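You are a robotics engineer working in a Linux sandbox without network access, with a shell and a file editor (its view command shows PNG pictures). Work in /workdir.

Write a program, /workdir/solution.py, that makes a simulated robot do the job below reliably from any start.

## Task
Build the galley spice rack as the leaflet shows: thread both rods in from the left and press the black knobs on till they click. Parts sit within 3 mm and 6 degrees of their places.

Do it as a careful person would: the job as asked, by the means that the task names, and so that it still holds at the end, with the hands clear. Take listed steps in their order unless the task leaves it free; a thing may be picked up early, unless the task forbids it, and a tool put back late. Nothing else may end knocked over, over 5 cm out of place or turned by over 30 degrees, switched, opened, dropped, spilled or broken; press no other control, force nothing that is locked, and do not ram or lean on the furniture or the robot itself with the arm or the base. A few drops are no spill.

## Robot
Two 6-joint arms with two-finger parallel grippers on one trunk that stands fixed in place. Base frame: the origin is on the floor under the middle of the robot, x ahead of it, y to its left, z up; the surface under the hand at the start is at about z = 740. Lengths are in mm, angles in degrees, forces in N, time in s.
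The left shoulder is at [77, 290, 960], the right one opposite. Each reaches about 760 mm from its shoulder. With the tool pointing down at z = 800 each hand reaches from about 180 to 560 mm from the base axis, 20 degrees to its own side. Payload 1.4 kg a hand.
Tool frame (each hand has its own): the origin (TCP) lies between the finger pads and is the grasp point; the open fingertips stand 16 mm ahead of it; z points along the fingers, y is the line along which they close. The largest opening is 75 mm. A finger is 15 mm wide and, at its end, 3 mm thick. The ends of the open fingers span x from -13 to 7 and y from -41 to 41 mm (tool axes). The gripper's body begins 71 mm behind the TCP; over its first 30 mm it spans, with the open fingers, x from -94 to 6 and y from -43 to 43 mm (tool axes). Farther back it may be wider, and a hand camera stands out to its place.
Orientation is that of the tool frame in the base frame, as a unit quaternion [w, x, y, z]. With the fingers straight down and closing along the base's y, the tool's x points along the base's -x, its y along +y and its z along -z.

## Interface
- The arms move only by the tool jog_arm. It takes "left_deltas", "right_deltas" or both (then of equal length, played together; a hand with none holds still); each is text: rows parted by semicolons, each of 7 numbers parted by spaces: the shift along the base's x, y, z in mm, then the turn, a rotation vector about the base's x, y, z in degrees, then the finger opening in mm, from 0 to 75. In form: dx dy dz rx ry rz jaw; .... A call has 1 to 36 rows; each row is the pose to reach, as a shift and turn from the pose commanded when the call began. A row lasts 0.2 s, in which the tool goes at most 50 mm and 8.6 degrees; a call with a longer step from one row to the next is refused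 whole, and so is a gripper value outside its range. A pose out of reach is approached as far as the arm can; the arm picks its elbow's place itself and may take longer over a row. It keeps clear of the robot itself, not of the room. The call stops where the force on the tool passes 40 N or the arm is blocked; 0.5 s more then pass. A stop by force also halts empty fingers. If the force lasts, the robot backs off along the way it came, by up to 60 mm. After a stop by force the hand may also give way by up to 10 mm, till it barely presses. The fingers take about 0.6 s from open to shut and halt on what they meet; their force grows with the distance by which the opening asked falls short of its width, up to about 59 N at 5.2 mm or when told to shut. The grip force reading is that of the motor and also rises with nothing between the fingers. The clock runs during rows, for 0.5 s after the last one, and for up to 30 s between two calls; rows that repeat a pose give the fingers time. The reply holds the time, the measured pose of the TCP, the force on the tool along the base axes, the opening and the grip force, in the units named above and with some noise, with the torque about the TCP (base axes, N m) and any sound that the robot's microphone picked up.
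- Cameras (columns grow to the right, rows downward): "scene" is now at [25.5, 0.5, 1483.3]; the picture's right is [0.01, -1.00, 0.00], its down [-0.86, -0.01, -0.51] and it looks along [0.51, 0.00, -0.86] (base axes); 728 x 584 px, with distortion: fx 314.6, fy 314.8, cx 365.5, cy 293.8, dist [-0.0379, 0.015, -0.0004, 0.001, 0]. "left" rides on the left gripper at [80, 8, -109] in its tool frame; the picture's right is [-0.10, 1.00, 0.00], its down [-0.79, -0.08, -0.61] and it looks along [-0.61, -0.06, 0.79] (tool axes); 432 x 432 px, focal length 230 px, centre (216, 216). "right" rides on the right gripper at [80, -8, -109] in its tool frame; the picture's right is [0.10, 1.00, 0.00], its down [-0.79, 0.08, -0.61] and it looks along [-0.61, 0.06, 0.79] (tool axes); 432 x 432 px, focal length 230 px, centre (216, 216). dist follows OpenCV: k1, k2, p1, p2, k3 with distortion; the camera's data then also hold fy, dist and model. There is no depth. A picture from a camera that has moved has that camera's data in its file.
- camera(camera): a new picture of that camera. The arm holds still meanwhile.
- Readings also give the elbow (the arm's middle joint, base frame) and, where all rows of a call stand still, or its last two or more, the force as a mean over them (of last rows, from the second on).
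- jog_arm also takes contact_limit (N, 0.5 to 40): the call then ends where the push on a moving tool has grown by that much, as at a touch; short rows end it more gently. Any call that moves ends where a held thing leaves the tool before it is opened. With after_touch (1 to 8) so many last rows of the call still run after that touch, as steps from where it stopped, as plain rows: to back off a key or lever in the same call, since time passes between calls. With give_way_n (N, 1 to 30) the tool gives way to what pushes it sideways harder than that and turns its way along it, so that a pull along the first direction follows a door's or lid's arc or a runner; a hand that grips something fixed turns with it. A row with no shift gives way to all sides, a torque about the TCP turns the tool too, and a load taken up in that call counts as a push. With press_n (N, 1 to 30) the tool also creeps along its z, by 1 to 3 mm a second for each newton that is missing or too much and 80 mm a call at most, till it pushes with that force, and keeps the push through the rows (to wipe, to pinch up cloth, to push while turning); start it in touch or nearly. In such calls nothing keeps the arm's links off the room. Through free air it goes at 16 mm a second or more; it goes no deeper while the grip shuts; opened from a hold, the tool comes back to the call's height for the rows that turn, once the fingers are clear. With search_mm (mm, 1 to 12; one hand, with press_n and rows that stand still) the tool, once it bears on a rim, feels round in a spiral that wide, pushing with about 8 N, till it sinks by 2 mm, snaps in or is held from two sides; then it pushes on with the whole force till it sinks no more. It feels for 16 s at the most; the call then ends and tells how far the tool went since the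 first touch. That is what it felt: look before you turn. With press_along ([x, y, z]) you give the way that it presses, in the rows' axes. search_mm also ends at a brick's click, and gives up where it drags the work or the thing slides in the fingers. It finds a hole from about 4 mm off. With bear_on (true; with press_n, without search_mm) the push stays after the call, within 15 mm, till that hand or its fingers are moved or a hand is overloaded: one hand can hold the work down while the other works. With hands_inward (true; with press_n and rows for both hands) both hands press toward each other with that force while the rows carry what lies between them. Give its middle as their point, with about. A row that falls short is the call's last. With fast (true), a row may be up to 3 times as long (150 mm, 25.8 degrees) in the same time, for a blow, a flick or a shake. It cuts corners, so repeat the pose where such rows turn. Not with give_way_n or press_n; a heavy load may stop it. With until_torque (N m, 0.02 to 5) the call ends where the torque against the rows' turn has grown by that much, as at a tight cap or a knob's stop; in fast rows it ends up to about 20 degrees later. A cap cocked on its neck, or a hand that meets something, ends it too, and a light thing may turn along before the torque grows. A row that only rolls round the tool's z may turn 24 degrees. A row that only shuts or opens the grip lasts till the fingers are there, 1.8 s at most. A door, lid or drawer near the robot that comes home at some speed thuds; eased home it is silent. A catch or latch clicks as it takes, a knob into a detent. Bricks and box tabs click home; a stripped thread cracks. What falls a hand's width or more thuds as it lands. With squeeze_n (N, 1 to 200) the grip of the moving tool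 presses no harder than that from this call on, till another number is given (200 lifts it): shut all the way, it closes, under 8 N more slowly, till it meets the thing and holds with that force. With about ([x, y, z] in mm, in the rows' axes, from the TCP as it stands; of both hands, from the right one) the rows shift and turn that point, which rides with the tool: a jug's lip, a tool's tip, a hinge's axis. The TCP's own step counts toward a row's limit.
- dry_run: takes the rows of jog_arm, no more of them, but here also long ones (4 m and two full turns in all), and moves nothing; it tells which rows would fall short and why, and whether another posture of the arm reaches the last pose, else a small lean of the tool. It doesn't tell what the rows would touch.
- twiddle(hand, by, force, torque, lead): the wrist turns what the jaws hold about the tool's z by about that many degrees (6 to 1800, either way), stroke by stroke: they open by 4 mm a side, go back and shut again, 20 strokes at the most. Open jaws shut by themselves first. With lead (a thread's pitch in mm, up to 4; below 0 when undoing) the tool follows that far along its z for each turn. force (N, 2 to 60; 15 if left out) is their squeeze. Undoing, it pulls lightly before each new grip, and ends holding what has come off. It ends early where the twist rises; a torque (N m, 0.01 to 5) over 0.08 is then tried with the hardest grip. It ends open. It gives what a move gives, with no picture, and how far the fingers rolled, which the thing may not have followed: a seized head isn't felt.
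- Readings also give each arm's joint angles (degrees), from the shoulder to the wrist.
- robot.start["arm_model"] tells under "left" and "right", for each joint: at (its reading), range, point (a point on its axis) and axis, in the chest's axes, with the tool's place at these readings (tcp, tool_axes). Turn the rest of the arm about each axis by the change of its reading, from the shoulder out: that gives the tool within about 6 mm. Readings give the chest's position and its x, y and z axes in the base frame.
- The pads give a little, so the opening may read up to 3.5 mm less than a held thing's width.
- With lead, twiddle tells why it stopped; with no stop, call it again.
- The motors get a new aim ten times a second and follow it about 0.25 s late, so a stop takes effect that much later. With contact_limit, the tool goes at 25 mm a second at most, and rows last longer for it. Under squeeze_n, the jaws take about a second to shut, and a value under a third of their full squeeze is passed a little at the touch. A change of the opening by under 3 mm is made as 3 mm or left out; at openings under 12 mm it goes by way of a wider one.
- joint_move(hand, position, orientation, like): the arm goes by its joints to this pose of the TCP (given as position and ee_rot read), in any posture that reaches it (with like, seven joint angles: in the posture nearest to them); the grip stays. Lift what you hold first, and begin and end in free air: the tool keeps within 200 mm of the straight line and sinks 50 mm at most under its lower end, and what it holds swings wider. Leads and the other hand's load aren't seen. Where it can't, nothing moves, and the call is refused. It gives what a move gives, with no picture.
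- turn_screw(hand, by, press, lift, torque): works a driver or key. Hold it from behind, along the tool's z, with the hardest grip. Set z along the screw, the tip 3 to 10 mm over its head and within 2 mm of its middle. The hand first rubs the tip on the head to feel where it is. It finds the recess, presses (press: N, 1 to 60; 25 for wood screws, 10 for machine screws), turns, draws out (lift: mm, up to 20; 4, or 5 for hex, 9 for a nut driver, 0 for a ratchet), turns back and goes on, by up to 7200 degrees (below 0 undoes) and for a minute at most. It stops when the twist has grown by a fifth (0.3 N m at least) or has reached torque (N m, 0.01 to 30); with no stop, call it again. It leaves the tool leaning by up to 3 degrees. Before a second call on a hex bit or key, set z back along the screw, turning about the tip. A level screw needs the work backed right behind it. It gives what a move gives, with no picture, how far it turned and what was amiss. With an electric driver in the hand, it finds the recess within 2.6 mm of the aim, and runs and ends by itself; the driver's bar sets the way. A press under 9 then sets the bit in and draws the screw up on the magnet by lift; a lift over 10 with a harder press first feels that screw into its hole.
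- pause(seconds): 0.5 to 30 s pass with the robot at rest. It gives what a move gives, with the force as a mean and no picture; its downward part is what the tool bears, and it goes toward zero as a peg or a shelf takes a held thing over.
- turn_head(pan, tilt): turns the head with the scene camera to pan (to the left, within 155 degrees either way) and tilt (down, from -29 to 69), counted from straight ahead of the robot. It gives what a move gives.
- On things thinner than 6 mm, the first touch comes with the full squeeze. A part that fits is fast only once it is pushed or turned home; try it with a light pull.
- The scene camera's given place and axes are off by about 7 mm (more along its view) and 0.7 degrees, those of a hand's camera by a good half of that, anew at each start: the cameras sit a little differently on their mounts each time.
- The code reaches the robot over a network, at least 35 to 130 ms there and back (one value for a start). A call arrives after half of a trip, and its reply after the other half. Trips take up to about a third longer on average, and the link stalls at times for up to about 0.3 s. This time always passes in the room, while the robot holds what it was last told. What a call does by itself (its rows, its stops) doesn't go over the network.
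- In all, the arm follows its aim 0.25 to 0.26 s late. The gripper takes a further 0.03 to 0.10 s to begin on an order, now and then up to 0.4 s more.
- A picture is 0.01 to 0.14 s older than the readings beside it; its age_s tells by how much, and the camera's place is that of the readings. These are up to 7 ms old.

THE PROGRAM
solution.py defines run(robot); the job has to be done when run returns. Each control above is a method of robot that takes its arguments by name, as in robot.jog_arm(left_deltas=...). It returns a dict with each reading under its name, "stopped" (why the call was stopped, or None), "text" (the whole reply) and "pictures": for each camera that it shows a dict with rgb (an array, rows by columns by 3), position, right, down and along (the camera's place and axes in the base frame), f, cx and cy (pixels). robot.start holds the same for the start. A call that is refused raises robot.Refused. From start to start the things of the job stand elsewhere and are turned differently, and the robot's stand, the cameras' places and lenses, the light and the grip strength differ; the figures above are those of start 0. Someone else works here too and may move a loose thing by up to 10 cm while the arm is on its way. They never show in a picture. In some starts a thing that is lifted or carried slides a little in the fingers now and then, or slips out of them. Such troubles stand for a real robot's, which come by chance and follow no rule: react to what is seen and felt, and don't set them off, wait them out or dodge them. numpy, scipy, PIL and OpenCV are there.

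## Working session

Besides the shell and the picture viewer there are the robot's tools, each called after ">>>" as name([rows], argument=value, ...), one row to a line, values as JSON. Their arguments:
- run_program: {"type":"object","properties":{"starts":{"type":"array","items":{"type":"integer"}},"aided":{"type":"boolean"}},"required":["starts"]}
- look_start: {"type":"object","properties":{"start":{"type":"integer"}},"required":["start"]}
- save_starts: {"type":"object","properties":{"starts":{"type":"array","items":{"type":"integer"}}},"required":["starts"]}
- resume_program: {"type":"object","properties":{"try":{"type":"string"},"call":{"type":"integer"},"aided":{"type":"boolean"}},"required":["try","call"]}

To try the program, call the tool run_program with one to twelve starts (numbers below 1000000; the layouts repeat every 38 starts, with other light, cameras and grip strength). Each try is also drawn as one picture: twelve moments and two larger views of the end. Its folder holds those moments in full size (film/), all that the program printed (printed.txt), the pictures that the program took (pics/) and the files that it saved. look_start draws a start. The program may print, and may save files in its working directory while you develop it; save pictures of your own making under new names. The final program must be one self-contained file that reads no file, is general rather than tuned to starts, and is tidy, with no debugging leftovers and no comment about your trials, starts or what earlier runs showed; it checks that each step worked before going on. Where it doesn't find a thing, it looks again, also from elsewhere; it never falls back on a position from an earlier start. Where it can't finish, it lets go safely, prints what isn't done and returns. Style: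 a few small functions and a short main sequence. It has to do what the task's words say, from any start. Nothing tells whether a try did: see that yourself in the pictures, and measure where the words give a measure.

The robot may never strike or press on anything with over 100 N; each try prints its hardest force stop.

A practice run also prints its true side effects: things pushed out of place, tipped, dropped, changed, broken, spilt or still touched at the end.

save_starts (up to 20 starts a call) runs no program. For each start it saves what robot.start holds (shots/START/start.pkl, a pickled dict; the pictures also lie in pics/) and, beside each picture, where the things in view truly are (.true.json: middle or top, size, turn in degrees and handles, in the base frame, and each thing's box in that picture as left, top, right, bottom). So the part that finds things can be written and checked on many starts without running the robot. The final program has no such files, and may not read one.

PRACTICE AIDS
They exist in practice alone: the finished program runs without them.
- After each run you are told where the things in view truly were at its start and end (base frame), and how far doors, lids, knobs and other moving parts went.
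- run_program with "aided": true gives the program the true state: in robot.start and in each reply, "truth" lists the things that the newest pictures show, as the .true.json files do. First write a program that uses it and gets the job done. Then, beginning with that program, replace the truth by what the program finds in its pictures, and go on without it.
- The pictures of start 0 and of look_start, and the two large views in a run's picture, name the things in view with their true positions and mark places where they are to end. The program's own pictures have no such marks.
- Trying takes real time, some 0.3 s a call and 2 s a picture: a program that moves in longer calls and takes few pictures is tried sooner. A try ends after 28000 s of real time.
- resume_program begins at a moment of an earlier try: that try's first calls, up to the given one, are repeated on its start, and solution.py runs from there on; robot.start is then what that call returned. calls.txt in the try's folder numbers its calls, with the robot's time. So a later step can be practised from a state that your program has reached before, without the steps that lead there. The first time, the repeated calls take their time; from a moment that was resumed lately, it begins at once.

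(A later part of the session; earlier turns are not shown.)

```bash
cd /workdir && cat src/e_match.py src/f_world.py src/h_survey.py
```

```text
# ---------------------------------------------------------------- matching shapes to a picture

OUTLINE_BIAS = {"wood": -0.19, "black": -0.3, "steel": 0.0}
RANDOM = np.random.default_rng(0)


class View:
    """The edge points of a rigid group of shapes as a camera should see them, and how they move with it."""

    def __init__(self, picture, camera, T, group, others):
        self.picture, self.camera, self.T, self.stuff = picture, camera, T, group[0][0].stuff
        placed = [(shape, T @ local, -0.3) for shape, local in group]
        parts = [Edges(picture, camera, shape, pose, placed + others) for shape, pose, _ in placed
                 if shape.stuff == self.stuff]
        self.points, self.normal, self.weight, self.outline, self.bare = (
            np.concatenate([getattr(part, key) for part in parts])
            for key in ("points", "normal", "weight", "outline", "bare"))
        self.uv = picture.project(camera, self.points)
        self.motion = image_motion(picture, camera, self.points) @ twists(T)
        self.across = np.einsum("ni,nij->nj", self.normal, self.motion)
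        self.amount = self.weight.sum()

    def blur(self, spread):
        """By how many pixels each point may be off its edge."""
        return np.sqrt(np.einsum("ni,ij,nj->n", self.across, spread, self.across).clip(0))

    def sample(self, n):
        return np.searchsorted(self.weight.cumsum(), (np.arange(n) + 0.5) / n * self.amount)

    def rough_step(self, spread, start):
        """Tries many poses round the start, ever nearer together, and gives the step to the best."""
        k = self.sample(160)
        size, precision = np.percentile(self.blur(spread)[k], 80), np.linalg.pinv(spread, 1e-10)
        mean, scatter = -start, spread * 1.5
        for sigma, n in [stage for stage in ((5, 3000), (3, 1200), (2, 500)) if stage[0] < size + 1] + [(1.2, 400)]:
            steps = RANDOM.multivariate_normal(mean, scatter, n, check_valid="ignore")
            uv = self.uv[k] + np.moveaxis(self.motion[k] @ steps.T, 2, 0)
            score = self.picture.merit(self.stuff, sigma, uv, self.normal[k], self.bare[k]).mean(1)
            score -= 0.006 * np.einsum("ni,ij,nj->n", steps + start, precision, steps + start)
            best = steps[np.argsort(-score)[:15]]
            mean, scatter = best[:4].mean(0), np.cov(best.T) * 0.7 + scatter * 0.02
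        return mean

    def fine_step(self, spread, start, reaches):
        """Least squares on the nearest edges: the step, its information and the share of edges found."""
        step = np.zeros(6)
        for reach in reaches:
            uv = self.uv + self.motion @ step + self.normal * (self.outline * OUTLINE_BIAS[self.stuff])[:, None]
            miss, worth = self.picture.find_edges(self.stuff, uv, self.normal, self.outline, self.bare, reach)
            weight = self.weight * worth / (1 + (2 * miss / reach) ** 2)
            information = self.across.T @ (self.across * weight[:, None]) * 2
            pull = self.across.T @ (weight * miss) * 2 + information @ (start + step)
            step = np.linalg.solve(np.eye(6) + spread @ information, spread @ pull) - start
        found = worth * np.exp(-0.5 * (miss / 0.7) ** 2)
        return step, information, np.average(found, weights=self.weight * np.where(self.outline, 1, 0.4))


def match(picture, camera, T, group, others, spread):
    """Fits a group near pose T. Gives pose, information, quality and amount of edges; None if not in view."""
    pose = T
    for stage in range(3):
        view, start = View(picture, camera, pose, group, others), step_of(inv(T) @ pose)
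        if view.amount < 6:
            return None
        if stage == 0:
            blur = np.percentile(view.blur(spread)[view.sample(50)], 80)
        if blur > (0.8, 5, np.inf)[stage]:
            step = view.rough_step(spread if stage == 0 else spread * 0.1, start * 0)
        else:
            step, information, quality = view.fine_step(spread, start, (2, 1.5, 1.2) if blur > 0.8 else (1.2, 1, 1))
        pose = pose @ nudge(step)
    return pose, information, quality, view.amount


def floored(information, sigma):
    """The information that is left when errors of this size lie on top of what was measured."""
    return np.linalg.solve(np.eye(6) + information * np.square(sigma), information)


# ---------------------------------------------------------------- the things on the bench

GOOD_MATCH = {"wood": 0.45, "black": 0.45, "steel": 0.3}
FLOOR = np.array([0.15, 0.15, 0.15, 0.1, 0.1, 0.1])
NUDGED = np.array([6, 6, 0, 0, 0, 3])
SLIPPED = np.array([2.5, 0, 2.5, 0, 3, 0])
ON_BENCH = np.array([40, 40, 0.1, 0.05, 0.05, 25])


def level_axes(pose, point):
    """The room's axes at a point of a body, in the body's frame."""
    return inv(pose) @ shift(carry(pose, point))


class World(Belief):
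    def __init__(self):
        super().__init__()
        self.bodies, self.fixtures, self.screens = [], [], []

    def add(self, name, shape, local=np.eye(4), sigma=np.zeros(6), parent=None):
        self.bodies.append(Body(self, name, shape, local, sigma, parent))
        return self.bodies[-1]

    def known(self):
        return [body for body in self.bodies if body.located]

    def family(self, lead):
        return [body for body in self.bodies if body.rides_on(lead)]

    def scene(self, group):
        """The group's shapes relative to its first body, and all the other shapes as they stand."""
        return ([(body.shape, inv(group[0].pose) @ body.pose) for body in group],
                [(body.shape, body.pose, 1.5 if body.name == "gripper" else -0.3)
                 for body in self.known() if body not in group] + [(*placed, 0) for placed in self.screens])

    def find_near(self, picture, camera, group, widening=0):
        """Matches a group round the place where it is expected."""
        lead = group[0]
        return match(picture, camera.pose, lead.pose, *self.scene(group), self.spread(camera, lead) * 2 + widening)

    def check(self, picture, camera, group, floor):
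        """Takes in a group's match. True if it is there, False if not, None if it can't be seen."""
        lead, fit = group[0], self.find_near(picture, camera, group)
        if fit is None:
            return None
        pose, information, quality, amount = fit
        LOG.append((lead.name, len(group), quality, amount, step_of(inv(lead.pose) @ pose)))
        if quality < GOOD_MATCH[lead.shape.stuff]:
            return False
        self.fuse(camera, lead, inv(camera.pose) @ pose, floored(information, floor))
        return True

    def notice_nudge(self, picture, camera, group):
        """Allows for a small shift on the bench if the group matches clearly better that way."""
        lead, still = group[0], self.find_near(picture, camera, group)
        if still and still[3] > 25 and still[2] < 0.72:
            axes = level_axes(lead.pose, lead.shape.middle)
            A = twists(axes) * NUDGED
            nudged = self.find_near(picture, camera, group, A @ A.T)
            if nudged and nudged[2] > max(still[2] + 0.08, 0.55):
                LOG.append(('say', 'nudged', 0, 999, lead.name, still[2], nudged[2], step_of(inv(lead.pose) @ nudged[0])))
                lead.loosen(NUDGED, axes)
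                self.fuse(camera, lead, inv(camera.pose) @ nudged[0], floored(nudged[1], FLOOR * 8))

    def observe(self, picture, camera, bodies):
        """Brings the belief up to date with a picture, beginning with what shows best."""
        views = {body: View(picture, camera.pose, body.pose, *self.scene([body])) for body in bodies}
        shown = sorted((body for body in bodies if views[body].amount > 6), key=lambda body: -views[body].amount)
        for body in shown:
            group = [body] + [b for b in self.family(body) if b is not body]
            if body.parent is None:
                self.notice_nudge(picture, camera, group)
            if len(group) > 1 and np.median(views[body].blur(self.spread(camera, body))) > 1.5:
                self.check(picture, camera, group, FLOOR * 8)
        seen = {body: self.check(picture, camera, [body], FLOOR) for body in shown}
        for lead in bodies:
            votes = [(1 if seen[body] else -1) * views[body].amount for body in shown if body.rides_on(lead)]
            if votes:
                seen[lead] = seen.get(lead) or sum(votes) > 0
        return seen

    def guesses(self, picture, camera, group, rest, yaws, area):
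        """Scored poses for a group that rests like this, at the spots where the picture shows its stuff."""
        shapes, others = self.scene(group)
        stuff, eye, middle = shapes[0][0].stuff, camera[:3, 3], carry(rest, shapes[0][0].middle)
        uv = np.argwhere(blurred(picture.stuff[stuff], 2.5)[::2, ::2] > 0.3)[:, ::-1] * 2.0
        rays = picture.rays(camera, uv)
        rays = rays[rays[:, 2] < -0.3]
        spots = np.unique(np.round((eye + rays * (middle[2] - eye[2]) / rays[:, 2:])[:, :2] / 5), axis=0) * 5
        spots = np.c_[spots, np.full(len(spots), middle[2])][area(spots)]
        spots = spots[~obstructed(eye, spots, others)]
        cells = np.round(spots / 110)
        for cell, yaw in itertools.product(np.unique(cells, axis=0), yaws):
            near = spots[(cells == cell).all(1)]
            pose = shift(near.mean(0)) @ turn(0, 0, yaw) @ shift(-middle) @ rest
            view = View(picture, camera, pose, shapes, [])
            if view.amount > 6:
                k = view.sample(100)
                uv = picture.project(camera, view.points[k] + (near - near.mean(0))[:, None])
                score = picture.merit(stuff, 2.5, uv, view.normal[k], view.bare[k]).mean(1)
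                yield score.max(), shift(near[score.argmax()] - near.mean(0)) @ pose

    def shows(self, picture, camera, points):
        """Whether most of the points are in the picture and not behind a gripper."""
        uv = picture.project(camera.pose, points)
        grippers = [(body.shape, body.pose, 0) for body in self.bodies if body.name == "gripper"]
        return np.mean(((uv > 0) & (uv < picture.size)).all(1) & ~obstructed(camera.pose[:3, 3], points, grippers)) > 0.7

    def search(self, picture, camera, lead, rests, yaws, area):
        """Looks for a body (with what rides on it) all over an area of the bench."""
        group = [lead] + [body for body in self.family(lead) if body is not lead]
        guesses = [g for rest in rests for g in self.guesses(picture, camera.pose, group, rest, yaws, area)]
        fits = []
        for _, pose in sorted(guesses, key=lambda g: -g[0])[:8]:
            if not self.shows(picture, camera, carry(pose, lead.shape.corners)):
                continue
            lead.put(pose, ON_BENCH, axes=level_axes(pose, lead.shape.middle))
            sight = unit(lead.middle - camera.pose[:3, 3])
            rough = block_diag((np.eye(3) - np.outer(sight, sight)) / 4 ** 2, np.diag([0, 0, 1 / 7 ** 2]))
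            A = np.linalg.inv(twists(level_axes(pose, lead.shape.middle)))
            spread = np.linalg.inv(np.linalg.inv(self.spread(camera, lead)) + A.T @ rough @ A)
            fit = match(picture, camera.pose, pose, *self.scene(group), spread)
            if fit:
                fits.append((fit[2] * fit[3] / (fit[3] + 10), pose, fit))
        LOG.append(('search', lead.name, [(round(f[0], 2), round(f[2][2], 2), round(f[2][3])) for f in fits]))
        _, pose, fit = max(fits, key=lambda f: f[0], default=(0, None, None))
        lead.found = fit is not None and fit[2] > GOOD_MATCH[lead.shape.stuff] + 0.1
        if lead.found:
            lead.put(pose, ON_BENCH, axes=level_axes(pose, lead.shape.middle))
            self.fuse(camera, lead, inv(camera.pose) @ fit[0], floored(fit[1], FLOOR * 8))
        return lead.found
LOG = []


# ---------------------------------------------------------------- finding the things

def slab(*ranges):
    return Shape("").box(*ranges).done(), np.eye(4)


def leaflets(foot):
    """They stand behind the parts and lean back."""
    return Shape("").box((0, 300), (-900, 900), (0, 300)).done(), shift(foot, 0, TABLE) @ turn(0, 24, 0)


BENCH = slab((100, 1000), (-900, 900), (600, TABLE))
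ROBOT = [slab((-200, 150), (-460, 460), (850, 892)), slab((-100, 70), (-70, 70), (850, 1600))]


def around(centre, radius):
    return lambda spots: np.linalg.norm(spots[:, :2] - centre[:2], axis=1) < radius


def rests(shape):
    """The ways in which a thing lies on the bench."""
    return [standing(0, 0, 0, TABLE - shape.low[2])]


class Workshop:
    """The robot's two hands and the things of the job."""

    def __init__(self, robot):
        self.world = world = World()
        self.left, self.right = self.hands = [Hand(robot, world, name) for name in SIDES]
        self.left.other, self.right.other = self.right, self.left
        world.fixtures = [slab((100, 1000), (-900, 900), (600, 850)), leaflets(630), *ROBOT]
        self.base = world.add("base", BASE)
        self.holders = [world.add(*named) for named in (("upright holder", UPRIGHT_HOLDER),
                                                        ("board holder", BOARD_HOLDER), ("rod rest", ROD_REST))]
        self.uprights = [world.add("upright", UPRIGHT, shift(x, 7, 23), [0.7, 0.7, 0.3, 0.4, 1, 0.7], self.holders[0])
                         for x in (-52, 0, 52)]
        self.board = world.add("back board", BOARD, shift(0, 0, 6), [1.5, 0.7, 0.3, 1.5, 0.2, 0.5], self.holders[1])
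        self.rods = [world.add("rod", ROD, shift(0, y, 21), [3, 0.7, 0.3, 0, 0.2, 0.4], self.holders[2]) for y in (-24, 24)]
        self.knobs = [world.add("knob", KNOB) for _ in range(2)]
        self.surveyed, self.site, self.fitted = False, None, []

    def things(self):
        return [body for body in self.world.known() if body.name != "gripper"]


def park(hand):
    hand.travel(hand_down([240, 370 * hand.side, 1010]), jaw=None if hand.load else 75)


def view(hand, target, ranges, merit, among=12, aside=0.15):
    """Goes to the best of some vantage points and looks."""
    poses = list(itertools.islice(hand.vantages(np.asarray(target, float), ranges, aside), among))
    for T in sorted(poses, key=merit, reverse=True)[:3]:
        with contextlib.suppress(NoWay):
            hand.travel(T)
            return hand.look()
    raise NoWay(f"the {hand.name} camera can't get a view")


def steepness(hand, target):
    return lambda T: unit((T @ hand.camera.local)[:3, 3] - target)[2]


def novelty(hand, body):
    """How unsure the camera's place would be at a pose."""
    def merit(T):
        with hand.imagined(T):
            return np.diag(hand.world.spread(hand.camera, body)) @ [1, 1, 1, 9, 9, 9]
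    return merit


def find(hand, body, centre, radius, yaws=range(0, 360, 12)):
    """Searches the bench round a point, from one place after another, and confirms the find from a second place."""
    last, body.found = body.pose, False
    for attempt in range(7):
        aside = turn(0, 0, 120 * attempt)[:3, 0] * radius * (0.5 if attempt > 1 else 0)
        target = np.r_[centre[:2], TABLE + 20] + aside
        view(hand, target, (260, 340) if body.shape is KNOB else (330, 420), steepness(hand, target))
        if hand.world.search(hand.picture, hand.camera, body, rests(body.shape), yaws, around(centre, radius)):
            eye = unit(hand.camera.pose[:3, 3] - body.middle)
            if view(hand, body.middle, (230, 330), lambda T: -abs(unit((T @ hand.camera.local)[:3, 3] - body.middle) @ eye - 0.88)).get(body):
                return
        body.local, body.found = last, False
    raise Trouble(f"the {body.name} was not found")


def calibrate(hand, body):
    """Looks at a body from all sorts of postures, which brings out the arm's errors."""
    for _ in range(5):
        view(hand, body.middle, (240, 380), novelty(hand, body))


def fence(shop):
    """Marks as out of bounds the leaflets behind the job's things and the other job's parts to their left."""
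    x, y, _ = np.vstack([carry(body.pose, body.shape.corners) for body in shop.things()]).max(0)
    shop.world.fixtures = [BENCH, leaflets(x + 10), slab((390, 900), (max(y + 5, 200), 900), (600, TABLE + 52)), *ROBOT]


def survey(shop):
    left, right = shop.hands
    for hand in shop.hands:
        park(hand)
    find(right, shop.base, np.array([390, -50]), 260)
    calibrate(right, shop.base)
    find(right, shop.holders[2], np.array([620, -190]), 230, range(-150, -29, 12))
    for knob in shop.knobs:
        find(right, knob, np.array([440, -240]), 250, range(0, 180, 20))
    park(right)
    calibrate(left, shop.base)
    find(left, shop.holders[0], np.array([420, 160]), 230)
    find(left, shop.holders[1], np.array([600, 120]), 240, range(-180, 0, 12))
    park(left)
    fence(shop)
    shop.surveyed = True


def sighted(hand, body):
    """Looks from above at the place where a body should be."""
    return body.located and view(hand, body.middle, (260, 340), steepness(hand, body.middle)).get(body)


def find_again(shop, body):
    """Looks for a thing where it should be, then for what it stood on, then for itself all round that place."""
    if isinstance(body.parent, Hand):
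        return body.loosen(SLIPPED * 3, inv(body.local))
    hand = max(shop.hands, key=lambda hand: body.middle[1] * hand.side - 1000 * bool(hand.load))
    park(hand.other)
    shop.world.fixtures.append(slab(*[(c - 220, c + 220) for c in body.middle[:2]], (600, TABLE + 110)))
    try:
        for thing in dict.fromkeys([body.lead, body]):
            if not (sighted(hand, thing) or sighted(hand, thing)):
                thing.attach(None)
                find(hand, thing, thing.middle, 170)
    finally:
        fence(shop)


def approach(hand, body, G, before, jaw):
    """Brings the tool to just before a pose G on a body, correcting by sight on the way."""
    far = moved(np.eye(4), step_of(before) * 2)
    hand.travel(far @ body.pose @ G, jaw)
    for offset in (far, before):
        if not hand.look().get(body):
            raise Lost(body)
        hand.poise(before @ body.pose @ G, within=(1.5, 1.5, 2) if offset is far else (0.7, 0.7, 1.5))
```

```bash
cd /workdir && cat src/g_hand.py src/i_base.py
```

```text
# ---------------------------------------------------------------- keeping clear

def distances(points, shape):
    """For each point how far it is from a shape at least; below 0 inside."""
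    return np.min([(points @ planes[:, :3].T + planes[:, 3]).max(1) for planes, _ in shape.blocks], 0)


def separation(movers, things, enough=40.0):
    """The least distance between two lists of placed shapes, up to what is enough."""
    least = enough
    for (a, A), (b, B) in itertools.product(movers, things):
        relative = inv(B) @ A
        corners = carry(relative, a.corners)
        if np.maximum(corners.min(0) - b.high, b.low - corners.max(0)).max() < least:
            least = min(least, max(min(distances(carry(relative, a.probes), b).min(),
                                       distances(carry(inv(relative), b.probes), a).min()), -99))
    return least


def line(A, B, step):
    """Poses from A (left out) to B, at most this many mm and half as many degrees apart."""
    way = gap(A, B)
    n = int(max(np.linalg.norm(way[:3]), 2 * np.linalg.norm(way[3:])) / step) + 1
    return [moved(A, way * k / n) for k in range(1, n + 1)]


def sweep(a, b, step):
    n = int(np.abs(b - a).max() / step) + 1
    return [a + (b - a) * k / n for k in range(1, n + 1)]


def grown_path(start, goal, clear):
    """Grows trees of clear joint angles from both ends until they meet."""
    def grow(tree, target):
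        path = min(tree, key=lambda path: np.linalg.norm((path[-1] - target) * [1, 1, 1, 0.7, 0.6, 0.3]))
        for q in itertools.takewhile(clear, sweep(path[-1], target, 3)):
            tree.append(path := path + [q])
        return path
    trees = [[start]], [[goal]]
    for k in range(160):
        target = np.clip((start, goal)[k % 2] + RANDOM.normal([0, -15, -5, 10, 0, 0], 30), LOWEST + 2, HIGHEST - 2)
        first = grow(trees[k % 2], target)
        second = grow(trees[1 - k % 2], first[-1])
        if np.allclose(first[-1], second[-1]):
            return (first + second[::-1])[::1 - 2 * (k % 2)][1:]


# ---------------------------------------------------------------- moving an arm

STIFFNESS = np.array([80, 80, 80, 10, 10, 10]) * np.pi / 180
FRICTION = np.array([0.25, 0.2, 1.0, 1.0, 0.9, 0.75])
LOAD_FRICTION = np.array([0, 0.13, 0, 0, 0, 0])
SAG = np.array([0, -0.25, -0.25, 0, 0, 0])
GUARD = 20
CLOSE = np.array([0.05, 0.05, 0.08, 0.1, 0.1, 0.15])


def drive(paths, speed=1.0):
    """Commands lists of motor angles, one list for each hand. False if the robot stopped on the way."""
    hands, rows = list(paths), []
    last = [hand.aim for hand in hands]
    for angles in zip(*paths.values()):
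        ways = [gap(T, chain(hand.side, q)[-1]) for hand, q, T in zip(hands, angles, last)]
        n = int(max(max(np.linalg.norm(w[:3]) / 48, np.linalg.norm(w[3:]) / 8.3) for w in ways) / speed) + 1
        rows += [[moved(T, w * k / n) for T, w in zip(last, ways)] for k in range(1, n + 1)]
        last = rows[-1]
    while rows:
        n = -(-len(rows) // -(-len(rows) // 36))
        while any(np.linalg.norm(gap(hand.aim, T)[3:]) > 170 for row in rows[:n] for hand, T in zip(hands, row)):
            n -= 1
        texts = collections.ChainMap(*[hand.deltas([row[k] for row in rows[:n]]) for k, hand in enumerate(hands)])
        reply = hands[0].robot.jog_arm(**texts)
        for hand in (hands[0], hands[0].other):
            hand.take(reply)
        stopped = reply["stopped"] or "out of reach" in reply["text"]
        for hand, T in zip(hands, rows[n - 1]):
            hand.aim = T
            if stopped:
                hand.rebase(1.0)
        for hand in (hands[0], hands[0].other):
            hand.mind_load()
        if stopped:
            return False
        rows = rows[n:]
    return True


class Hand(Linkage):
    """An arm with its gripper and camera. All poses that it is given are true ones."""

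    def __init__(self, robot, world, name):
        super().__init__(world, SIDES[name])
        self.robot, self.world, self.name = robot, world, name
        self.other, self.load, self.force = None, None, np.zeros(3)
        self.gripper = world.add("gripper", None, np.eye(4), [0.3, 0.15, 0.3, 0.1, 0.1, 0.1], self)
        self.take(robot.start)
        self.aim, self.wish, self.jaw = self.reading, self.q, self.width
        self.friction, self.sense, self.doubt = FRICTION, np.zeros(6), np.tile(np.eye(2) * 0.2 ** 2, (6, 1, 1))
        shot = robot.start["pictures"][name]
        mount = inv(self.reading) @ frame(shot["right"], shot["down"], shot["along"], shot["position"])
        self.camera = Body(world, "camera", CAMERA, nudge(step_of(mount)), [3, 3, 6, 0.45, 0.45, 0.45], self)
        self.tint = table_tint(shot["rgb"])
        self.picture = Picture(shot, self.tint)

    def take(self, reply):
        w, *v = reply[self.name + "_ee_rot"]
        self.reading = shift(reply[self.name + "_position"])
        self.reading[:3, :3] = Rotation.from_quat([*v, w]).as_matrix()
        self.width, self.reply = reply[self.name + "_gripper_width"], reply
        self.gripper.shape = gripper_shape(round(self.width))
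        self.turn_to(joints_for(self.side, self.reading))

    def rebase(self, doubt):
        """Notes that the robot now commands about the pose that it has reached."""
        self.aim, self.wish, self.force = self.reading, self.q, np.zeros(3)
        self.doubt[:, 0, 0] += doubt ** 2

    def mind_load(self):
        """Notices when the held part has slipped out of the fingers."""
        if self.load and self.width < 2.5:
            part, self.load = self.load, None
            part.attach(None)
            part.found = False
            raise Lost(part)

    def angles(self, T):
        q = self.motors(T)
        if q is None:
            raise NoWay(f"a pose is beyond the {self.name} arm's reach")
        return q

    def frames_at(self, q):
        return self.footing @ chain(self.side, q + self.zeros + self.give * self.torques)

    @property
    def goal(self):
        """The true pose that was last aimed at."""
        return self.frames_at(self.wish)[-1] @ self.slop

    def links(self, frames, jaw=None):
        return [(gripper_shape(round(self.width if jaw is None else jaw)), frames[6]),
                (CAMERA, frames[6] @ self.camera.local), (WRIST, frames[3]), (FOREARM, frames[2])]

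    def parts(self, q, jaw=None, load=True):
        frames = self.frames_at(q)
        held = self.world.family(self.load) if load and self.load else []
        return self.links(frames, jaw) + [(body.shape, frames[6] @ inv(self.pose) @ body.pose) for body in held]

    def apart(self, q, enough, other_q=None):
        """How far the two arms are from each other: truly, and by their motors, which the robot's own guard goes by."""
        other, other_q = self.other, self.other.q if other_q is None else other_q
        by_motors = separation(self.links(chain(self.side, q)), other.links(chain(other.side, other_q)), enough)
        return separation(self.parts(q, load=False), other.parts(other_q, load=False), by_motors)

    def obstacles(self, ignore=()):
        return self.world.fixtures + [(body.shape, body.pose) for body in self.world.known()
                                      if body not in ignore and not body.rides_on(self) and body.name != "gripper"]

    @contextlib.contextmanager
    def imagined(self, T):
        """For a while the belief has the tool at this pose."""
        real, self.q = self.q, self.angles(T)
        self.correct(0)
        yield
        self.q = real
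        self.correct(0)

    def room(self, q, things, enough, jaw=None, load=True):
        """How far the arm is from things, and by its motors from the robot's body."""
        by_motors = separation(self.links(chain(self.side, q), jaw), ROBOT, enough + GUARD) - GUARD
        return separation(self.parts(q, jaw, load), things, by_motors)

    def clearance(self, T, things, jaw=None, margin=3):
        """How far the arm would be from the things at this pose; far below 0 if it is out of reach."""
        return self.room(self.motors(T, False), things, 40, jaw) if self.leeway(T) > margin else -99

    def routes(self, goal):
        """Ways through joint space that keep clear of everything."""
        things, start = self.obstacles() + self.other.parts(self.other.q, load=False), self.wish

        def room(q):
            return np.array([self.room(q, things, 23), self.apart(q, 46)])
        ends = [(q, room(q)) for q in (start, goal)]

        def clear(q):
            return (room(q) > np.min([(22, 45)] + [near - 2 + 0.6 * np.abs(q - end).max() for end, near in ends], 0)).all()
        neutral = np.array([0, -10, 0, 70, 0, 0])
        lifts = [lambda q: q, lambda q: q + [0, -4, -6, 10, 0, 0], lambda q: q + [0, -10, -10, 20, 0, 0],
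                 lambda q: q + (neutral - q) * [0, 0.5, 0.5, 0.5, 0, 0], lambda q: q + (neutral - q) * [0, 1, 1, 1, 1, 0]]
        vias = [[lifts[i](start), lifts[j](goal)] for i, j in sorted(itertools.product(range(5), repeat=2), key=sum)]
        for via in vias:
            stops = [start, *np.clip(via, LOWEST + 2, HIGHEST - 2), goal]
            path = [q for a, b in zip(stops, stops[1:]) if (a != b).any() for q in sweep(a, b, 3)]
            if all(clear(path[k]) for k in RANDOM.permutation(len(path))):
                yield path or [goal]
        yield from filter(None, (grown_path(start, goal, clear) for _ in range(2)))

    def permitted(self, path):
        """Whether the robot's own guard lets the arm follow these motor angles."""
        poses = [chain(self.side, q)[-1] for q in path[::-(len(path) // 24 + 1)][::-1]]
        return "fall short" not in self.robot.dry_run(**self.deltas(poses))["text"]

    def deltas(self, poses):
        rows = np.array([gap(self.aim, T) for T in poses])
        for last, row in zip(rows, rows[1:]):
            if np.linalg.norm(row[3:] - last[3:]) > 180:
                row[3:] -= 360 * unit(row[3:])
        return {self.name + "_deltas": ";".join(" ".join(f"{v:.3f}" for v in (*row, self.jaw)) for row in rows)}

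    def lead(self, sense):
        """How far the commands must be ahead of the joints to move them this way (-1, 0 or 1 each) against friction."""
        return SAG + sense * (self.friction + LOAD_FRICTION * np.abs(self.torques))

    def commands(self, path, rest=3):
        """What to command so that the joints follow a path. Joints that need not move are left to their friction."""
        path = np.array([self.q, *path])
        senses = np.sign(np.diff(path, axis=0)) * (np.abs(path - self.q).max(0) > CLOSE)
        self.wish, self.sense = path[-1], senses[-1]
        return [q + self.lead(sense) for q, sense in zip([*path, *[path[-1]] * rest], [senses[0], *senses, *[senses[-1]] * rest])]

    def learn(self, start, noise):
        """Where the joints came to rest tells of their friction and of the pose that the robot really commands."""
        went = np.where(self.sense != 0, self.sense, np.sign(self.q - start) * (np.abs(self.q - start) > 0.2))
        surprise = self.wish - self.q + self.lead(self.sense) - self.lead(went)
        H = np.c_[-np.abs(went), went]
        self.doubt = self.doubt + np.diag([0.16, 0.025]) ** 2
        PH = np.einsum("jab,jb->ja", self.doubt, H)
        gain = PH / ((PH * H).sum(1) + noise ** 2)[:, None]
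        self.doubt = self.doubt - gain[:, :, None] * PH[:, None]
        offset, friction = gain.T * surprise
        self.friction = np.clip(self.friction + friction, FRICTION - 0.45, FRICTION + 0.35)
        self.aim = moved(self.aim, gap(self.reading, chain(self.side, self.q + offset)[-1]))

    def run(self, path, speed=1.0, noise=0.12):
        """Follows motor angles through free air."""
        start, self.force = self.q, np.zeros(3)
        if not drive({self: self.commands(path)}, speed):
            raise Trouble(f"the {self.name} arm was stopped on its way")
        self.learn(start, noise)

    def travel(self, T, jaw=None):
        """Goes to a pose through free air."""
        self.jaw = self.jaw if jaw is None else jaw
        path = next(filter(self.permitted, itertools.islice(self.routes(self.angles(T)), 6)), None)
        if path is None:
            raise NoWay(f"the {self.name} arm finds no clear way")
        self.run(path[::-2][::-1], 0.6 if self.load else 0.9, 0.3)

    def glide(self, T, step=8.0):
        """Goes along a straight line through free air."""
        self.run([self.angles(P) for P in line(self.pose, T, step)])

    def poise(self, T, point=(0, 0, 0), within=(0.6, 0.6, 0.8), axes=np.eye(4)):
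        """Makes small moves until a point that rides on the tool is where it should be, along the axes of a frame.
        Gives up if something is in the way."""
        misses = []
        for attempt in range(9):
            miss = (carry(T, point) - carry(self.pose, point)) @ axes[:3, :3]
            if np.linalg.norm(miss / within) < 1 + attempt / 10 and np.linalg.norm(gap(self.pose, T)[3:]) < 0.7:
                break
            misses.append(np.linalg.norm(gap(self.pose, T)[:3]))
            if attempt > 1 and min(misses[-2:]) > 5:
                break
            self.glide(T)
        LOG.append(('poise', attempt if np.linalg.norm(miss)<5 else 9, miss))

    def pushing(self, stages, point, step):
        """Commands for straight moves to (pose, force) stages; the force acts at a point that rides on the tool."""
        path, forces, last, force = [], [], self.pose @ shift(point), self.force
        for T, goal in stages:
            poses = line(last, T @ shift(point), step)
            poses += poses[-1:] * int(np.linalg.norm(goal - force) / 4 + 2 - len(poses))
            path += [self.angles(P @ shift(-np.array(point))) for P in poses]
            forces += list(np.linspace(force, goal, len(poses) + 1)[1:])
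            last, force = poses[-1], goal
        give = self.joint_levers(last[:3, 3]) * 0.18 / np.pi / STIFFNESS[:, None]
        forces, self.force = [self.force] + forces + [force] * 3, force
        return [q + give @ f for q, f in zip(self.commands(path), forces)]

    def push(self, *stages, point=np.zeros(3), step=1.5):
        """Goes slowly through stages in which it may touch something. Tells how far the point stays from its goal."""
        drive({self: self.pushing(stages, point, step)})
        miss = carry(stages[-1][0], point) - carry(self.pose, point)
        LOG.append(('say', 'push', miss))
        return miss

    def creep(self, T, step=2.0):
        return self.push((T, np.zeros(3)), step=step)

    def relax(self):
        """Takes away whatever push the arm still has."""
        self.wish, self.force = self.q, np.zeros(3)
        drive({self: [self.q + SAG] * 3})

    def grip(self, jaw):
        """Opens or shuts the fingers and tells the opening."""
        if self.jaw < self.width - 2 < jaw:
            self.relax()
            self.doubt[:, 0, 0] += 0.3 ** 2
        self.jaw = jaw
        drive({self: [joints_for(self.side, self.aim)] * 3})
        return self.width

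    def hold(self, part, grip):
        """Notes that the fingers have shut on a part, which now lies flat and midway between them."""
        G = grip.pose @ nudge(step_of(inv(part.pose @ grip.taken) @ self.pose) * [1, 0, 1, 0, 1, 0])
        part.put(inv(G), [1.2, 0.25, 1.2, 0.4, 1.5, 0.4], self, G)
        self.load, self.hold_grip = part, grip

    def look(self):
        """Takes a picture. Tells for each body in view whether it is where it was thought to be."""
        self.picture = Picture(self.robot.camera(camera=self.name)["pictures"][self.name], self.tint)
        bodies = [body for body in self.world.known() if body.name != "gripper"]
        self.world.screens = self.other.parts(self.other.q)[1:4]
        if self.width > 70 and not self.load:
            self.world.check(self.picture, self.camera, [self.gripper], FLOOR * 2)
        return self.world.observe(self.picture, self.camera, bodies)

    def vantages(self, target, ranges, aside):
        """Clear poses from which the camera has a point in the free part of its picture, off its middle by up to aside."""
        things, mount = self.obstacles(), self.camera.local
        for k in range(9000):
            bold = min(k / 2000, 1)
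            T = hand_down([0, 0, 0], *RANDOM.uniform([-140, -35, -50], [140, 60, 50]) * (1 + 0.3 * bold))
            sight = (T @ mount)[:3, :3] @ unit([0, -0.45, 1] + RANDOM.uniform(-1, 1, 3) * [aside, aside / 2, 0])
            T[:3, 3] = target - sight * (RANDOM.uniform(*ranges) + 110 * bold) - T[:3, :3] @ mount[:3, 3]
            if sight[2] < -0.3 and self.leeway(T) > 6 and self.apart(self.angles(T), 66) > 65 - 12 * bold:
                if self.clearance(T, things) > 25:
                    yield T


# ---------------------------------------------------------------- sliding the base to where both hands can work on it

GRID = np.arange(240, 661, 10), np.arange(-340, 261, 10), np.arange(-180, 180, 7.5)


def site_leeway(shop, site, takes):
    """The joints' least leeway over the moves that the building will take, with the base at this place."""
    left, right = shop.hands
    needs = [left.leeway(site @ hand_down([x, -28, 50], 0, 10)) for x in (-335, -120)]
    needs += [right.leeway(site @ hand_down([150, -28, 46], 180, 35))]
    for k, x in enumerate(SLOTS):
        above = site @ hand_down([x, 0, 125], 90, 15)
        needs.append(max(left.leeway(above), min(right.leeway(above), takes[k])))
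    return min(needs)


def sliding_way(shop):
    """The best way over the bench, as rows of x, y and yaw, from where the base lies to a good site."""
    others = [body for body in shop.things() if body.lead is not shop.base and not isinstance(body.parent, Hand)]
    points = np.vstack([carry(body.pose, body.shape.probes)[:, :2] for body in others])
    points = np.unique(np.round(points / 6), axis=0) * 6
    x, y, yaw = np.meshgrid(*GRID, indexing="ij")
    room = np.zeros(x.shape)
    for k, angle in enumerate(GRID[2]):
        offsets = (points - np.stack([x[..., k], y[..., k]], -1)[:, :, None]) @ turn(0, 0, angle)[:2, :2]
        room[..., k] = (np.abs(offsets) - BASE.high[:2]).max(-1).min(-1)
    toll = 1 + (np.clip(35 - room, 0, None) / 8) ** 3 + np.clip(270 - x, 0, None) / 8
    cost = np.full(x.shape, np.inf)
    takes = sorted(max(shop.right.leeway(u.pose @ hand_down([0, 0, 110], 90, p)) for p in (0, 15, 30)) for u in shop.uprights)
    for cell in map(tuple, np.argwhere((x >= 260) & (x <= 350) & (y % 20 == 0) & (np.abs(yaw + 90) < 25) & (room > 5))):
        strain = np.clip(24 - site_leeway(shop, standing(x[cell], y[cell], yaw[cell]), takes), 0, None)
        cost[cell] = 10 * toll[cell] + strain ** 2 + (abs(x[cell] - 280) + abs(y[cell]) / 2 + abs(yaw[cell] + 90)) * 0.5
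    for _ in range(120):
        cost = np.minimum(cost, toll + minimum_filter(cost, 3, mode=("nearest", "nearest", "wrap")))
    here = [*shop.base.pose[:2, 3], heading(shop.base.pose)]
    cell = tuple(np.abs(axis - value).argmin() for axis, value in zip(GRID, here))
    way, steps = [cell], sorted(itertools.product((-1, 0, 1), repeat=3), key=np.linalg.norm)
    while True:
        near = [(*np.clip(np.add(cell, step)[:2], 0, np.subtract(x.shape[:2], 1)), (cell[2] + step[2]) % x.shape[2]) for step in steps]
        best = min(near, key=lambda c: round(cost[c], 1))
        if not cost[best] + toll[cell] < cost[cell] + 0.2:
            break
        way.append(cell := best)
    way = np.array([here] + [(x[c], y[c], yaw[c]) for c in way[1:]])
    way[:, 2] = np.unwrap(way[:, 2], period=360)
    way[1:-1] = (way[:-2] + way[1:-1] + way[2:]) / 3
    return way


def pinches(shop):
    """The base is wider than the gripper opens: it is pinched between an end slot and that end, or by an upright in it."""
    if shop.fitted:
        return [(upright.local @ hand_down([0, -6, 82], yaw, pitch), 9, 28)
                for pitch in (0, -15, 20) for upright in shop.fitted[:3] for yaw in (90, -90)]
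    return [(hand_down([x, -6, 21], yaw, pitch) @ shift(4, 0, 0), 13.5, 19.5)
            for pitch in (0, -15, 20) for x in (-111.2, 111.2) for yaw in (90, -90)]


def slide(shop, poses):
    """Slides the base through as many of these poses as one hand can reach."""
    base = shop.base

    def reach(hand, G, width, jaw):
        near, far = hand.obstacles([base]), hand.obstacles(shop.world.family(base))
        if hand.load or min(hand.clearance(shift(0, 0, z) @ base.pose @ G, near, jaw, 6) for z in (0, 40)) < 1:
            return 0
        return len(list(itertools.takewhile(lambda P: hand.clearance(P @ G, far, width, 6) > 4, poses)))
    count, hand, G, width, jaw = max(((reach(hand, *pinch), hand, *pinch) for pinch in pinches(shop) for hand in shop.hands),
                                     key=lambda c: c[0])
    LOG.append(('say', 'slide', len(poses), count, hand.name, G[:3, 3], show(base.pose), show(poses[-1])))
    if count < min(3, len(poses)):
        return False
    park(hand.other)
    approach(hand, base, G, shift(0, 0, 17), jaw)
    if hand.creep(base.pose @ G)[2] > -5 and width - 4 < hand.grip(0) < width + 2:
        base.attach(hand)
        hand.load = base
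        hand.run([hand.angles(P @ G) for P in poses[:count]], 0.4)
        hand.poise(poses[count - 1] @ G, within=(3, 3, 3))
        hand.creep(shift(0, 0, TABLE - poses[0][2, 3]) @ hand.goal)
        hand.load = None
        base.attach(None)
        base.put(standing(*base.pose[:2, 3], heading(base.pose)), [3, 4, 0.1, 0.05, 0.05, 3])
    hand.grip(jaw)
    hand.creep(shift(0, 0, 45) @ hand.pose, 4)
    if not hand.look().get(base):
        raise Lost(base)
    return True


def astray(shop):
    """How far the farther end of the base is from where it should be."""
    ends = [[-118, 0, 0], [118, 0, 0]]
    return np.inf if shop.site is None else np.linalg.norm(carry(shop.base.pose, ends) - carry(shop.site, ends), axis=1).max()


def place_base(shop):
    """Brings the base, with what is built on it, to where both hands can work on it, as near as it will go."""
    for attempt in range(7 if astray(shop) > 28 else 0):
        way = sliding_way(shop)
        shop.site = standing(*way[-1])
        if astray(shop) < 12 + 2 * attempt or not slide(shop, [standing(*row, TABLE + (2 if shop.fitted else 4)) for row in way]):
            return
```

```bash
cd /workdir && cat src/j_plan.py src/k_take.py
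```

```text
# ---------------------------------------------------------------- choosing how to hold a part

class Grip(collections.namedtuple("Grip", "pose lean width jaw cost fits detour")):
    """A tool pose in a part's frame. The tool may come with a lean; the part then turns as the fingers shut.
    With some grips the part can be fitted; detour is the cost of changing to another one."""

    @property
    def taken(self):
        return self.pose @ turn(self.lean, 0, 0)

    def twins(self, shape):
        return [self._replace(pose=twin @ self.pose) for twin in TWINS[shape]]


def spins(n):
    return [turn(360 * k / n, 0, 0) for k in range(n)]


def upright_grips():
    return [Grip(hand_down([0, -6, 72], yaw, pitch), lean, 9, 28, abs(pitch - 10) / 8 + abs(lean), True, 100)
            for yaw in (90, -90) for pitch in (-25, -10, 0, 10, 20, 30, 40) for lean in (0, -7, 7)]


def board_grips():
    return [Grip(hand_down([x, 0, 74], 0, pitch), lean, 7, 30, abs(pitch - 10) / 8 + abs(lean) * 0.6 + abs(x) / 20,
                 abs(x) < 80, 25 - abs(x) / 20)
            for x in (-105, -70, -40, 40, 70, 105) for pitch in (-20, 0, 15, 30, 45, 60, 70) for lean in range(-20, 21, 5)]


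def rod_grips():
    poses = [(x, hand_down([x, 0, 0], yaw, pitch) @ shift(0, 0, -8))
             for x in (-92, -86, -40, 0, 30, 48, 90) for yaw in (0, 180) for pitch in range(-45, 46, 15)]
    return [Grip(G, 0, 9.6, 20, abs(G[0, 2]) * 7 + (x == -86), x < -50, (20 + abs(x - 40) / 10 if x >= 0 else 45) + 20 * G[0, 2])
            for x, G in poses if separation([(gripper_shape(12), shift(-2, 0, 0) @ G)], [(ROD, np.eye(4))]) > 0.5]


def knob_grips():
    return [Grip(hand_down([x, 0, 0], yaw, pitch) @ shift(2, 0, -back), 0, 19, 38, abs(abs(pitch) - 35) / 4 + back - 11 - x, True, 25)
            for x in (-2, -6) for yaw in (0, 180) for pitch in range(-35, 36, 10) for back in (9, 11, 13)]


GRIPS = {UPRIGHT: upright_grips(), BOARD: board_grips(), ROD: rod_grips(), KNOB: knob_grips()}
TWINS = {UPRIGHT: [np.eye(4)], BOARD: [np.eye(4), turn(0, 0, 180)], ROD: spins(24), KNOB: spins(8)}
WAYS = {UPRIGHT: [(0, 0, 0), (0, 0, 35)], BOARD: [(0, 0, 0), (0, 0, 95)], ROD: [(-78, 0, 0), (-240, 0, 0)], KNOB: [(0, 0, 0), (-30, 0, 0)]}
NO_WAY = -1000.0


def ease(hand, poses, jaw, things):
    """How well the empty hand can take these poses: far from its joints' limits and clear of things."""
    leeway = min(hand.leeway(T) for T in poses)
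    room = hand.room(hand.motors(poses[0], False), things, 6, jaw, load=False) if leeway > 3 else 0
    return min(leeway, 22) + 2 * room if room > 1.5 else NO_WAY


def best_take(hand, part, grip, things):
    """The best of a grip's twins to take a part with, after its ease."""
    def rated(twin):
        T = part.pose @ twin.taken
        return ease(hand, [T, T @ shift(0, 0, -45), shift(0, 0, 35) @ T], grip.jaw, things) if T[2, 2] < 0 else NO_WAY
    return max(((rated(twin), twin) for twin in grip.twins(part.shape)), key=lambda c: c[0])


def best_fit(hand, shape, G, home, things):
    """The ease of the best of the like ways to bring a part home in this grip, and the part's pose for it."""
    def rated(P):
        poses = [home @ shift(way) @ inv(home) @ P @ G for way in WAYS[shape]]
        return ease(hand, poses, 20, things) if poses[0][2, 2] < 0 else NO_WAY
    return max(((rated(home @ twin), home @ twin) for twin in TWINS[shape]), key=lambda c: c[0])


def best_way(shop, part, home, fitters):
    """The hand and the grip to take a part with: if possible one in which it can be brought home."""
    ways = []
    for hand in shop.hands:
        things, others = hand.obstacles(), hand.obstacles([part])
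        for grip in GRIPS[part.shape]:
            taking, twin = best_take(hand, part, grip, things)
            fitting = NO_WAY
            if taking > 0 and grip.fits and hand in fitters:
                fitting = best_fit(hand, part.shape, grip.pose, home, others)[0]
            direct = min(taking, fitting) - grip.cost
            ways.append((max(direct, taking - grip.cost - grip.detour) + RANDOM.normal(0, 0.3), hand, twin))
    return max(ways, key=lambda way: way[0])


def hand_parts(hand, G, jaw):
    return [(gripper_shape(jaw), G), (CAMERA, G @ hand.camera.local)]


def meeting(giver, home):
    """A pose at which the giver can offer its part, and the grip with which the other hand takes it for fitting."""
    taker, part = giver.other, giver.load
    held, things = inv(part.local), taker.obstacles([part])
    grips = [twin for grip in GRIPS[part.shape]
             if grip.fits and not grip.lean and best_fit(taker, part.shape, grip.pose, home, things)[0] > 20
             for twin in grip.twins(part.shape)]
    grips = [grip._replace(jaw=36) for grip in grips
             if separation(hand_parts(taker, grip.pose, 36), hand_parts(giver, held, 36), 20) > 18]
    offers = []
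    for _ in range(12000 if grips else 0):
        grip = grips[RANDOM.integers(len(grips))]
        T = hand_down([0, 0, 0], *RANDOM.uniform([-140, -45, -60], [140, 80, 60]))
        T[:3, 3] = RANDOM.uniform([280, -130, 900], [460, 130, 1020]) - carry(T @ part.local, part.shape.middle)
        P = T @ part.local @ grip.pose
        leeway = giver.leeway(T) if P[2, 2] < 0.3 else 0
        if leeway > 8:
            leeway = min(leeway, taker.leeway(P), taker.leeway(P @ shift(0, 0, -80)), 25)
            if leeway > 8:
                offers.append((leeway - grip.cost - 12 * (P @ taker.camera.local)[2, 2], T, P, grip))
    best = (NO_WAY, None, None)
    for score, T, P, grip in sorted(offers, key=lambda offer: -offer[0])[:80]:
        own, other = giver.parts(giver.angles(T)), taker.parts(taker.angles(P), grip.jaw)
        apart = giver.apart(giver.angles(T), 55, taker.angles(P))
        if apart > 20 and separation(own + other, things, 30) > 25:
            best = max(best, (score + apart / 2, T, grip), key=lambda c: c[0])
    return best[1:]


# ---------------------------------------------------------------- taking parts up

def close_on(hand, part, grip):
    """Brings the open fingers round a part, from above if it lies on the bench, and shuts them."""
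    offered = part is hand.other.load

    def before(up, back=0):
        T = part.pose @ grip.taken
        return shift(up * (-T[:3, 2] if offered else unit(EZ - T[:3, 1] * T[2, 1])) - back * T[:3, 2]) @ T
    hand.travel(before(35, 45 * (hand.leeway(before(35, 45)) > 2)), grip.jaw)
    for up in (36, 18):
        if not hand.look().get(part) and not offered:
            raise Lost(part)
        hand.poise(before(up), within=(up / 12,) * 3)
    hand.poise(before(0), within=(1, 1, 1))
    arrived = np.linalg.norm(gap(hand.pose, before(0))[:3]) < 4
    if not (arrived and grip.width - 3.5 < hand.grip(0) < grip.width + 1.5):
        let_go(hand, grip.jaw)
        raise Lost(part)
    hand.hold(part, grip)


def take(hand, part, grip):
    close_on(hand, part, grip)
    hand.creep(shift(0, 0, 32) @ hand.pose, 3)


def let_go(hand, jaw):
    """Opens the fingers and draws them back, as far as the arm can."""
    hand.load = None
    hand.grip(jaw)
    ways = [shift(up * EZ - back * hand.pose[:3, 2]) @ hand.pose for up, back in ((15, 40), (0, 40), (35, 10), (0, 20))]
    away = max(ways, key=lambda T: min(hand.leeway(T), 3))
    for _ in range(2):
        if np.linalg.norm(gap(hand.pose, away)[:3]) > 6:
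            hand.creep(away, 4)


def set_down(hand):
    """Puts the held part on a free spot of the bench, where the right hand has it handy."""
    part, things = hand.load, hand.obstacles()
    G, others = inv(part.local), [thing for thing in things if thing is not BENCH]

    def merit(P):
        room = separation([(part.shape, P)], others, 90)
        return NO_WAY if room < 15 else room / 2 + ease(hand, [P @ G, shift(0, 0, 40) @ P @ G], hand.hold_grip.jaw, things)
    spots = [standing(x, y, yaw, 0) @ rests(part.shape)[0]
             for x in range(330, 451, 30) for y in range(-220, 221, 40) for yaw in (60, 80, 100)]
    spots = [max((P @ twin for twin in TWINS[part.shape]), key=lambda P: -(P @ G)[2, 2]) for P in spots]
    P = max(spots, key=lambda P: merit(P) - abs(P[1, 3] + 200) / 4)
    hand.travel(shift(0, 0, 40) @ P @ G)
    hand.poise(shift(0, 0, 6) @ P @ G, within=(3, 3, 1.5))
    hand.creep(shift(0, 0, -1) @ P @ G)
    part.put(P, [3, 3, 0.1, 0.05, 0.05, 3], axes=level_axes(P, part.shape.middle))
    part.found = True
    let_go(hand, hand.hold_grip.jaw)


def regrip(giver, home):
    """Passes the held part to the other hand, or else puts it down to be taken anew."""
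    part = giver.load
    T, grip = (None, None) if part.shape is KNOB else meeting(giver, home)
    if grip is None:
        return set_down(giver)
    park(giver.other)
    giver.travel(T)
    part.loosen(SLIPPED, inv(part.local))
    close_on(giver.other, part, grip)
    let_go(giver, grip.jaw)
    park(giver)


# ---------------------------------------------------------------- bringing a held part to its place

class Fitting:
    """A held part, or else the gripper itself, and its home on the rack.
    Offsets, tilts and forces are those of one of its points, in the rack's axes."""

    def __init__(self, hand, rack, home, point):
        self.hand, self.part = hand, hand.load or hand.gripper
        self.rack, self.home, self.point = rack, home, np.array(point, float)

    @property
    def place(self):
        return self.rack.pose @ shift(carry(self.home, self.point))

    @property
    def tip(self):
        return carry(self.part.local, self.point)

    @property
    def offset(self):
        return carry(inv(self.place) @ self.part.pose, self.point)

    def tool(self, offset, tilt=(0, 0, 0)):
        return self.place @ shift(offset) @ turn(tilt) @ inv(self.place) @ self.rack.pose @ self.home @ inv(self.part.local)

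    def poise(self, offset, tilt=(0, 0, 0), within=(1, 1, 1)):
        self.hand.poise(self.tool(offset, tilt), self.tip, within, self.place)

    def line_up(self, offset, within):
        """Poises at an offset until the hand's own camera agrees."""
        for _ in range(4):
            self.poise(offset, within=within)
            self.rack.loosen([0.5, 0.5, 0, 0, 0, 0.2])
            self.hand.look()
            if np.linalg.norm((self.offset - offset) / within) < 1.4:
                return

    def push(self, *stages, step=1.5):
        """Each stage is an offset, a tilt and a force. Tells the offset that was reached."""
        self.hand.push(*[(self.tool(offset, tilt), self.place[:3, :3] @ force) for offset, tilt, force in stages],
                       point=self.tip, step=step)
        LOG.append(('say', 'at', self.offset.round(1), rotvec(inv(self.rack.pose @ self.home) @ self.part.pose).round(1)))
        return self.offset

    def give_up(self, offset, why):
        """Draws back to an offset; the rack may have moved meanwhile."""
        self.push((offset, LEVEL, NONE), step=3)
        self.rack.loosen([3, 3, 0, 0, 0, 1.5])
        raise Trouble(why)

    def make_room(self, offset):
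        """Parks the other hand if it would be in the way at this offset."""
        if self.hand.apart(self.hand.angles(self.tool(offset)), 56) < 55:
            park(self.hand.other)

    def doubt(self, spread, weights):
        """How unsure the offset is, weighted along the rack's axes."""
        J = np.linalg.solve(twists(shift(self.place[:3, 3]) @ turn(rotvec(self.rack.pose))), twists(self.part.pose))
        return np.sqrt(np.diag(J @ spread @ J.T) @ weights)

    def left_after(self, eye, T, target, spread):
        """The spread that would be left after a look from a pose."""
        world, noise = eye.world, np.diag(FLOOR ** 2)
        with eye.imagined(T):
            for body in (self.part, target):
                seen = View(eye.picture, eye.camera.pose, body.pose, *world.scene([body]))
                A = np.linalg.solve(twists(self.part.pose), twists(body.pose))
                noise = noise + A @ np.linalg.inv(seen.across.T @ (seen.across * seen.weight[:, None]) + np.eye(6) * 1e-3) @ A.T
        return spread - spread @ np.linalg.solve(spread + noise, spread)

    def watch(self, target, weights, enough):
        """The other hand's camera measures where the part is against its target, from as many places as it takes."""
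        eye, world = self.hand.other, self.hand.world
        self.part.loosen(SLIPPED, inv(self.part.local))
        self.hand.look()
        for count in range(4):
            world.screens = self.hand.parts(self.hand.q)[1:4]
            spread = world.spread(target, self.part)
            LOG.append(('say', 'doubt', self.doubt(spread, weights)))
            if self.doubt(spread, weights) < enough:
                return
            eye.jaw = 75
            try:
                seen = view(eye, carry(self.part.pose, self.point), (160, 290),
                            lambda T: -self.doubt(self.left_after(eye, T, target, spread), weights), 25, 0.6)
            except NoWay:
                return
            if not seen.get(target) and seen.get(target) is not None:
                raise Lost(target)
            if not seen.get(self.part):
                self.part.loosen(SLIPPED * 2, inv(self.part.local))
        if not seen.get(self.part):
            raise Lost(self.part)
```

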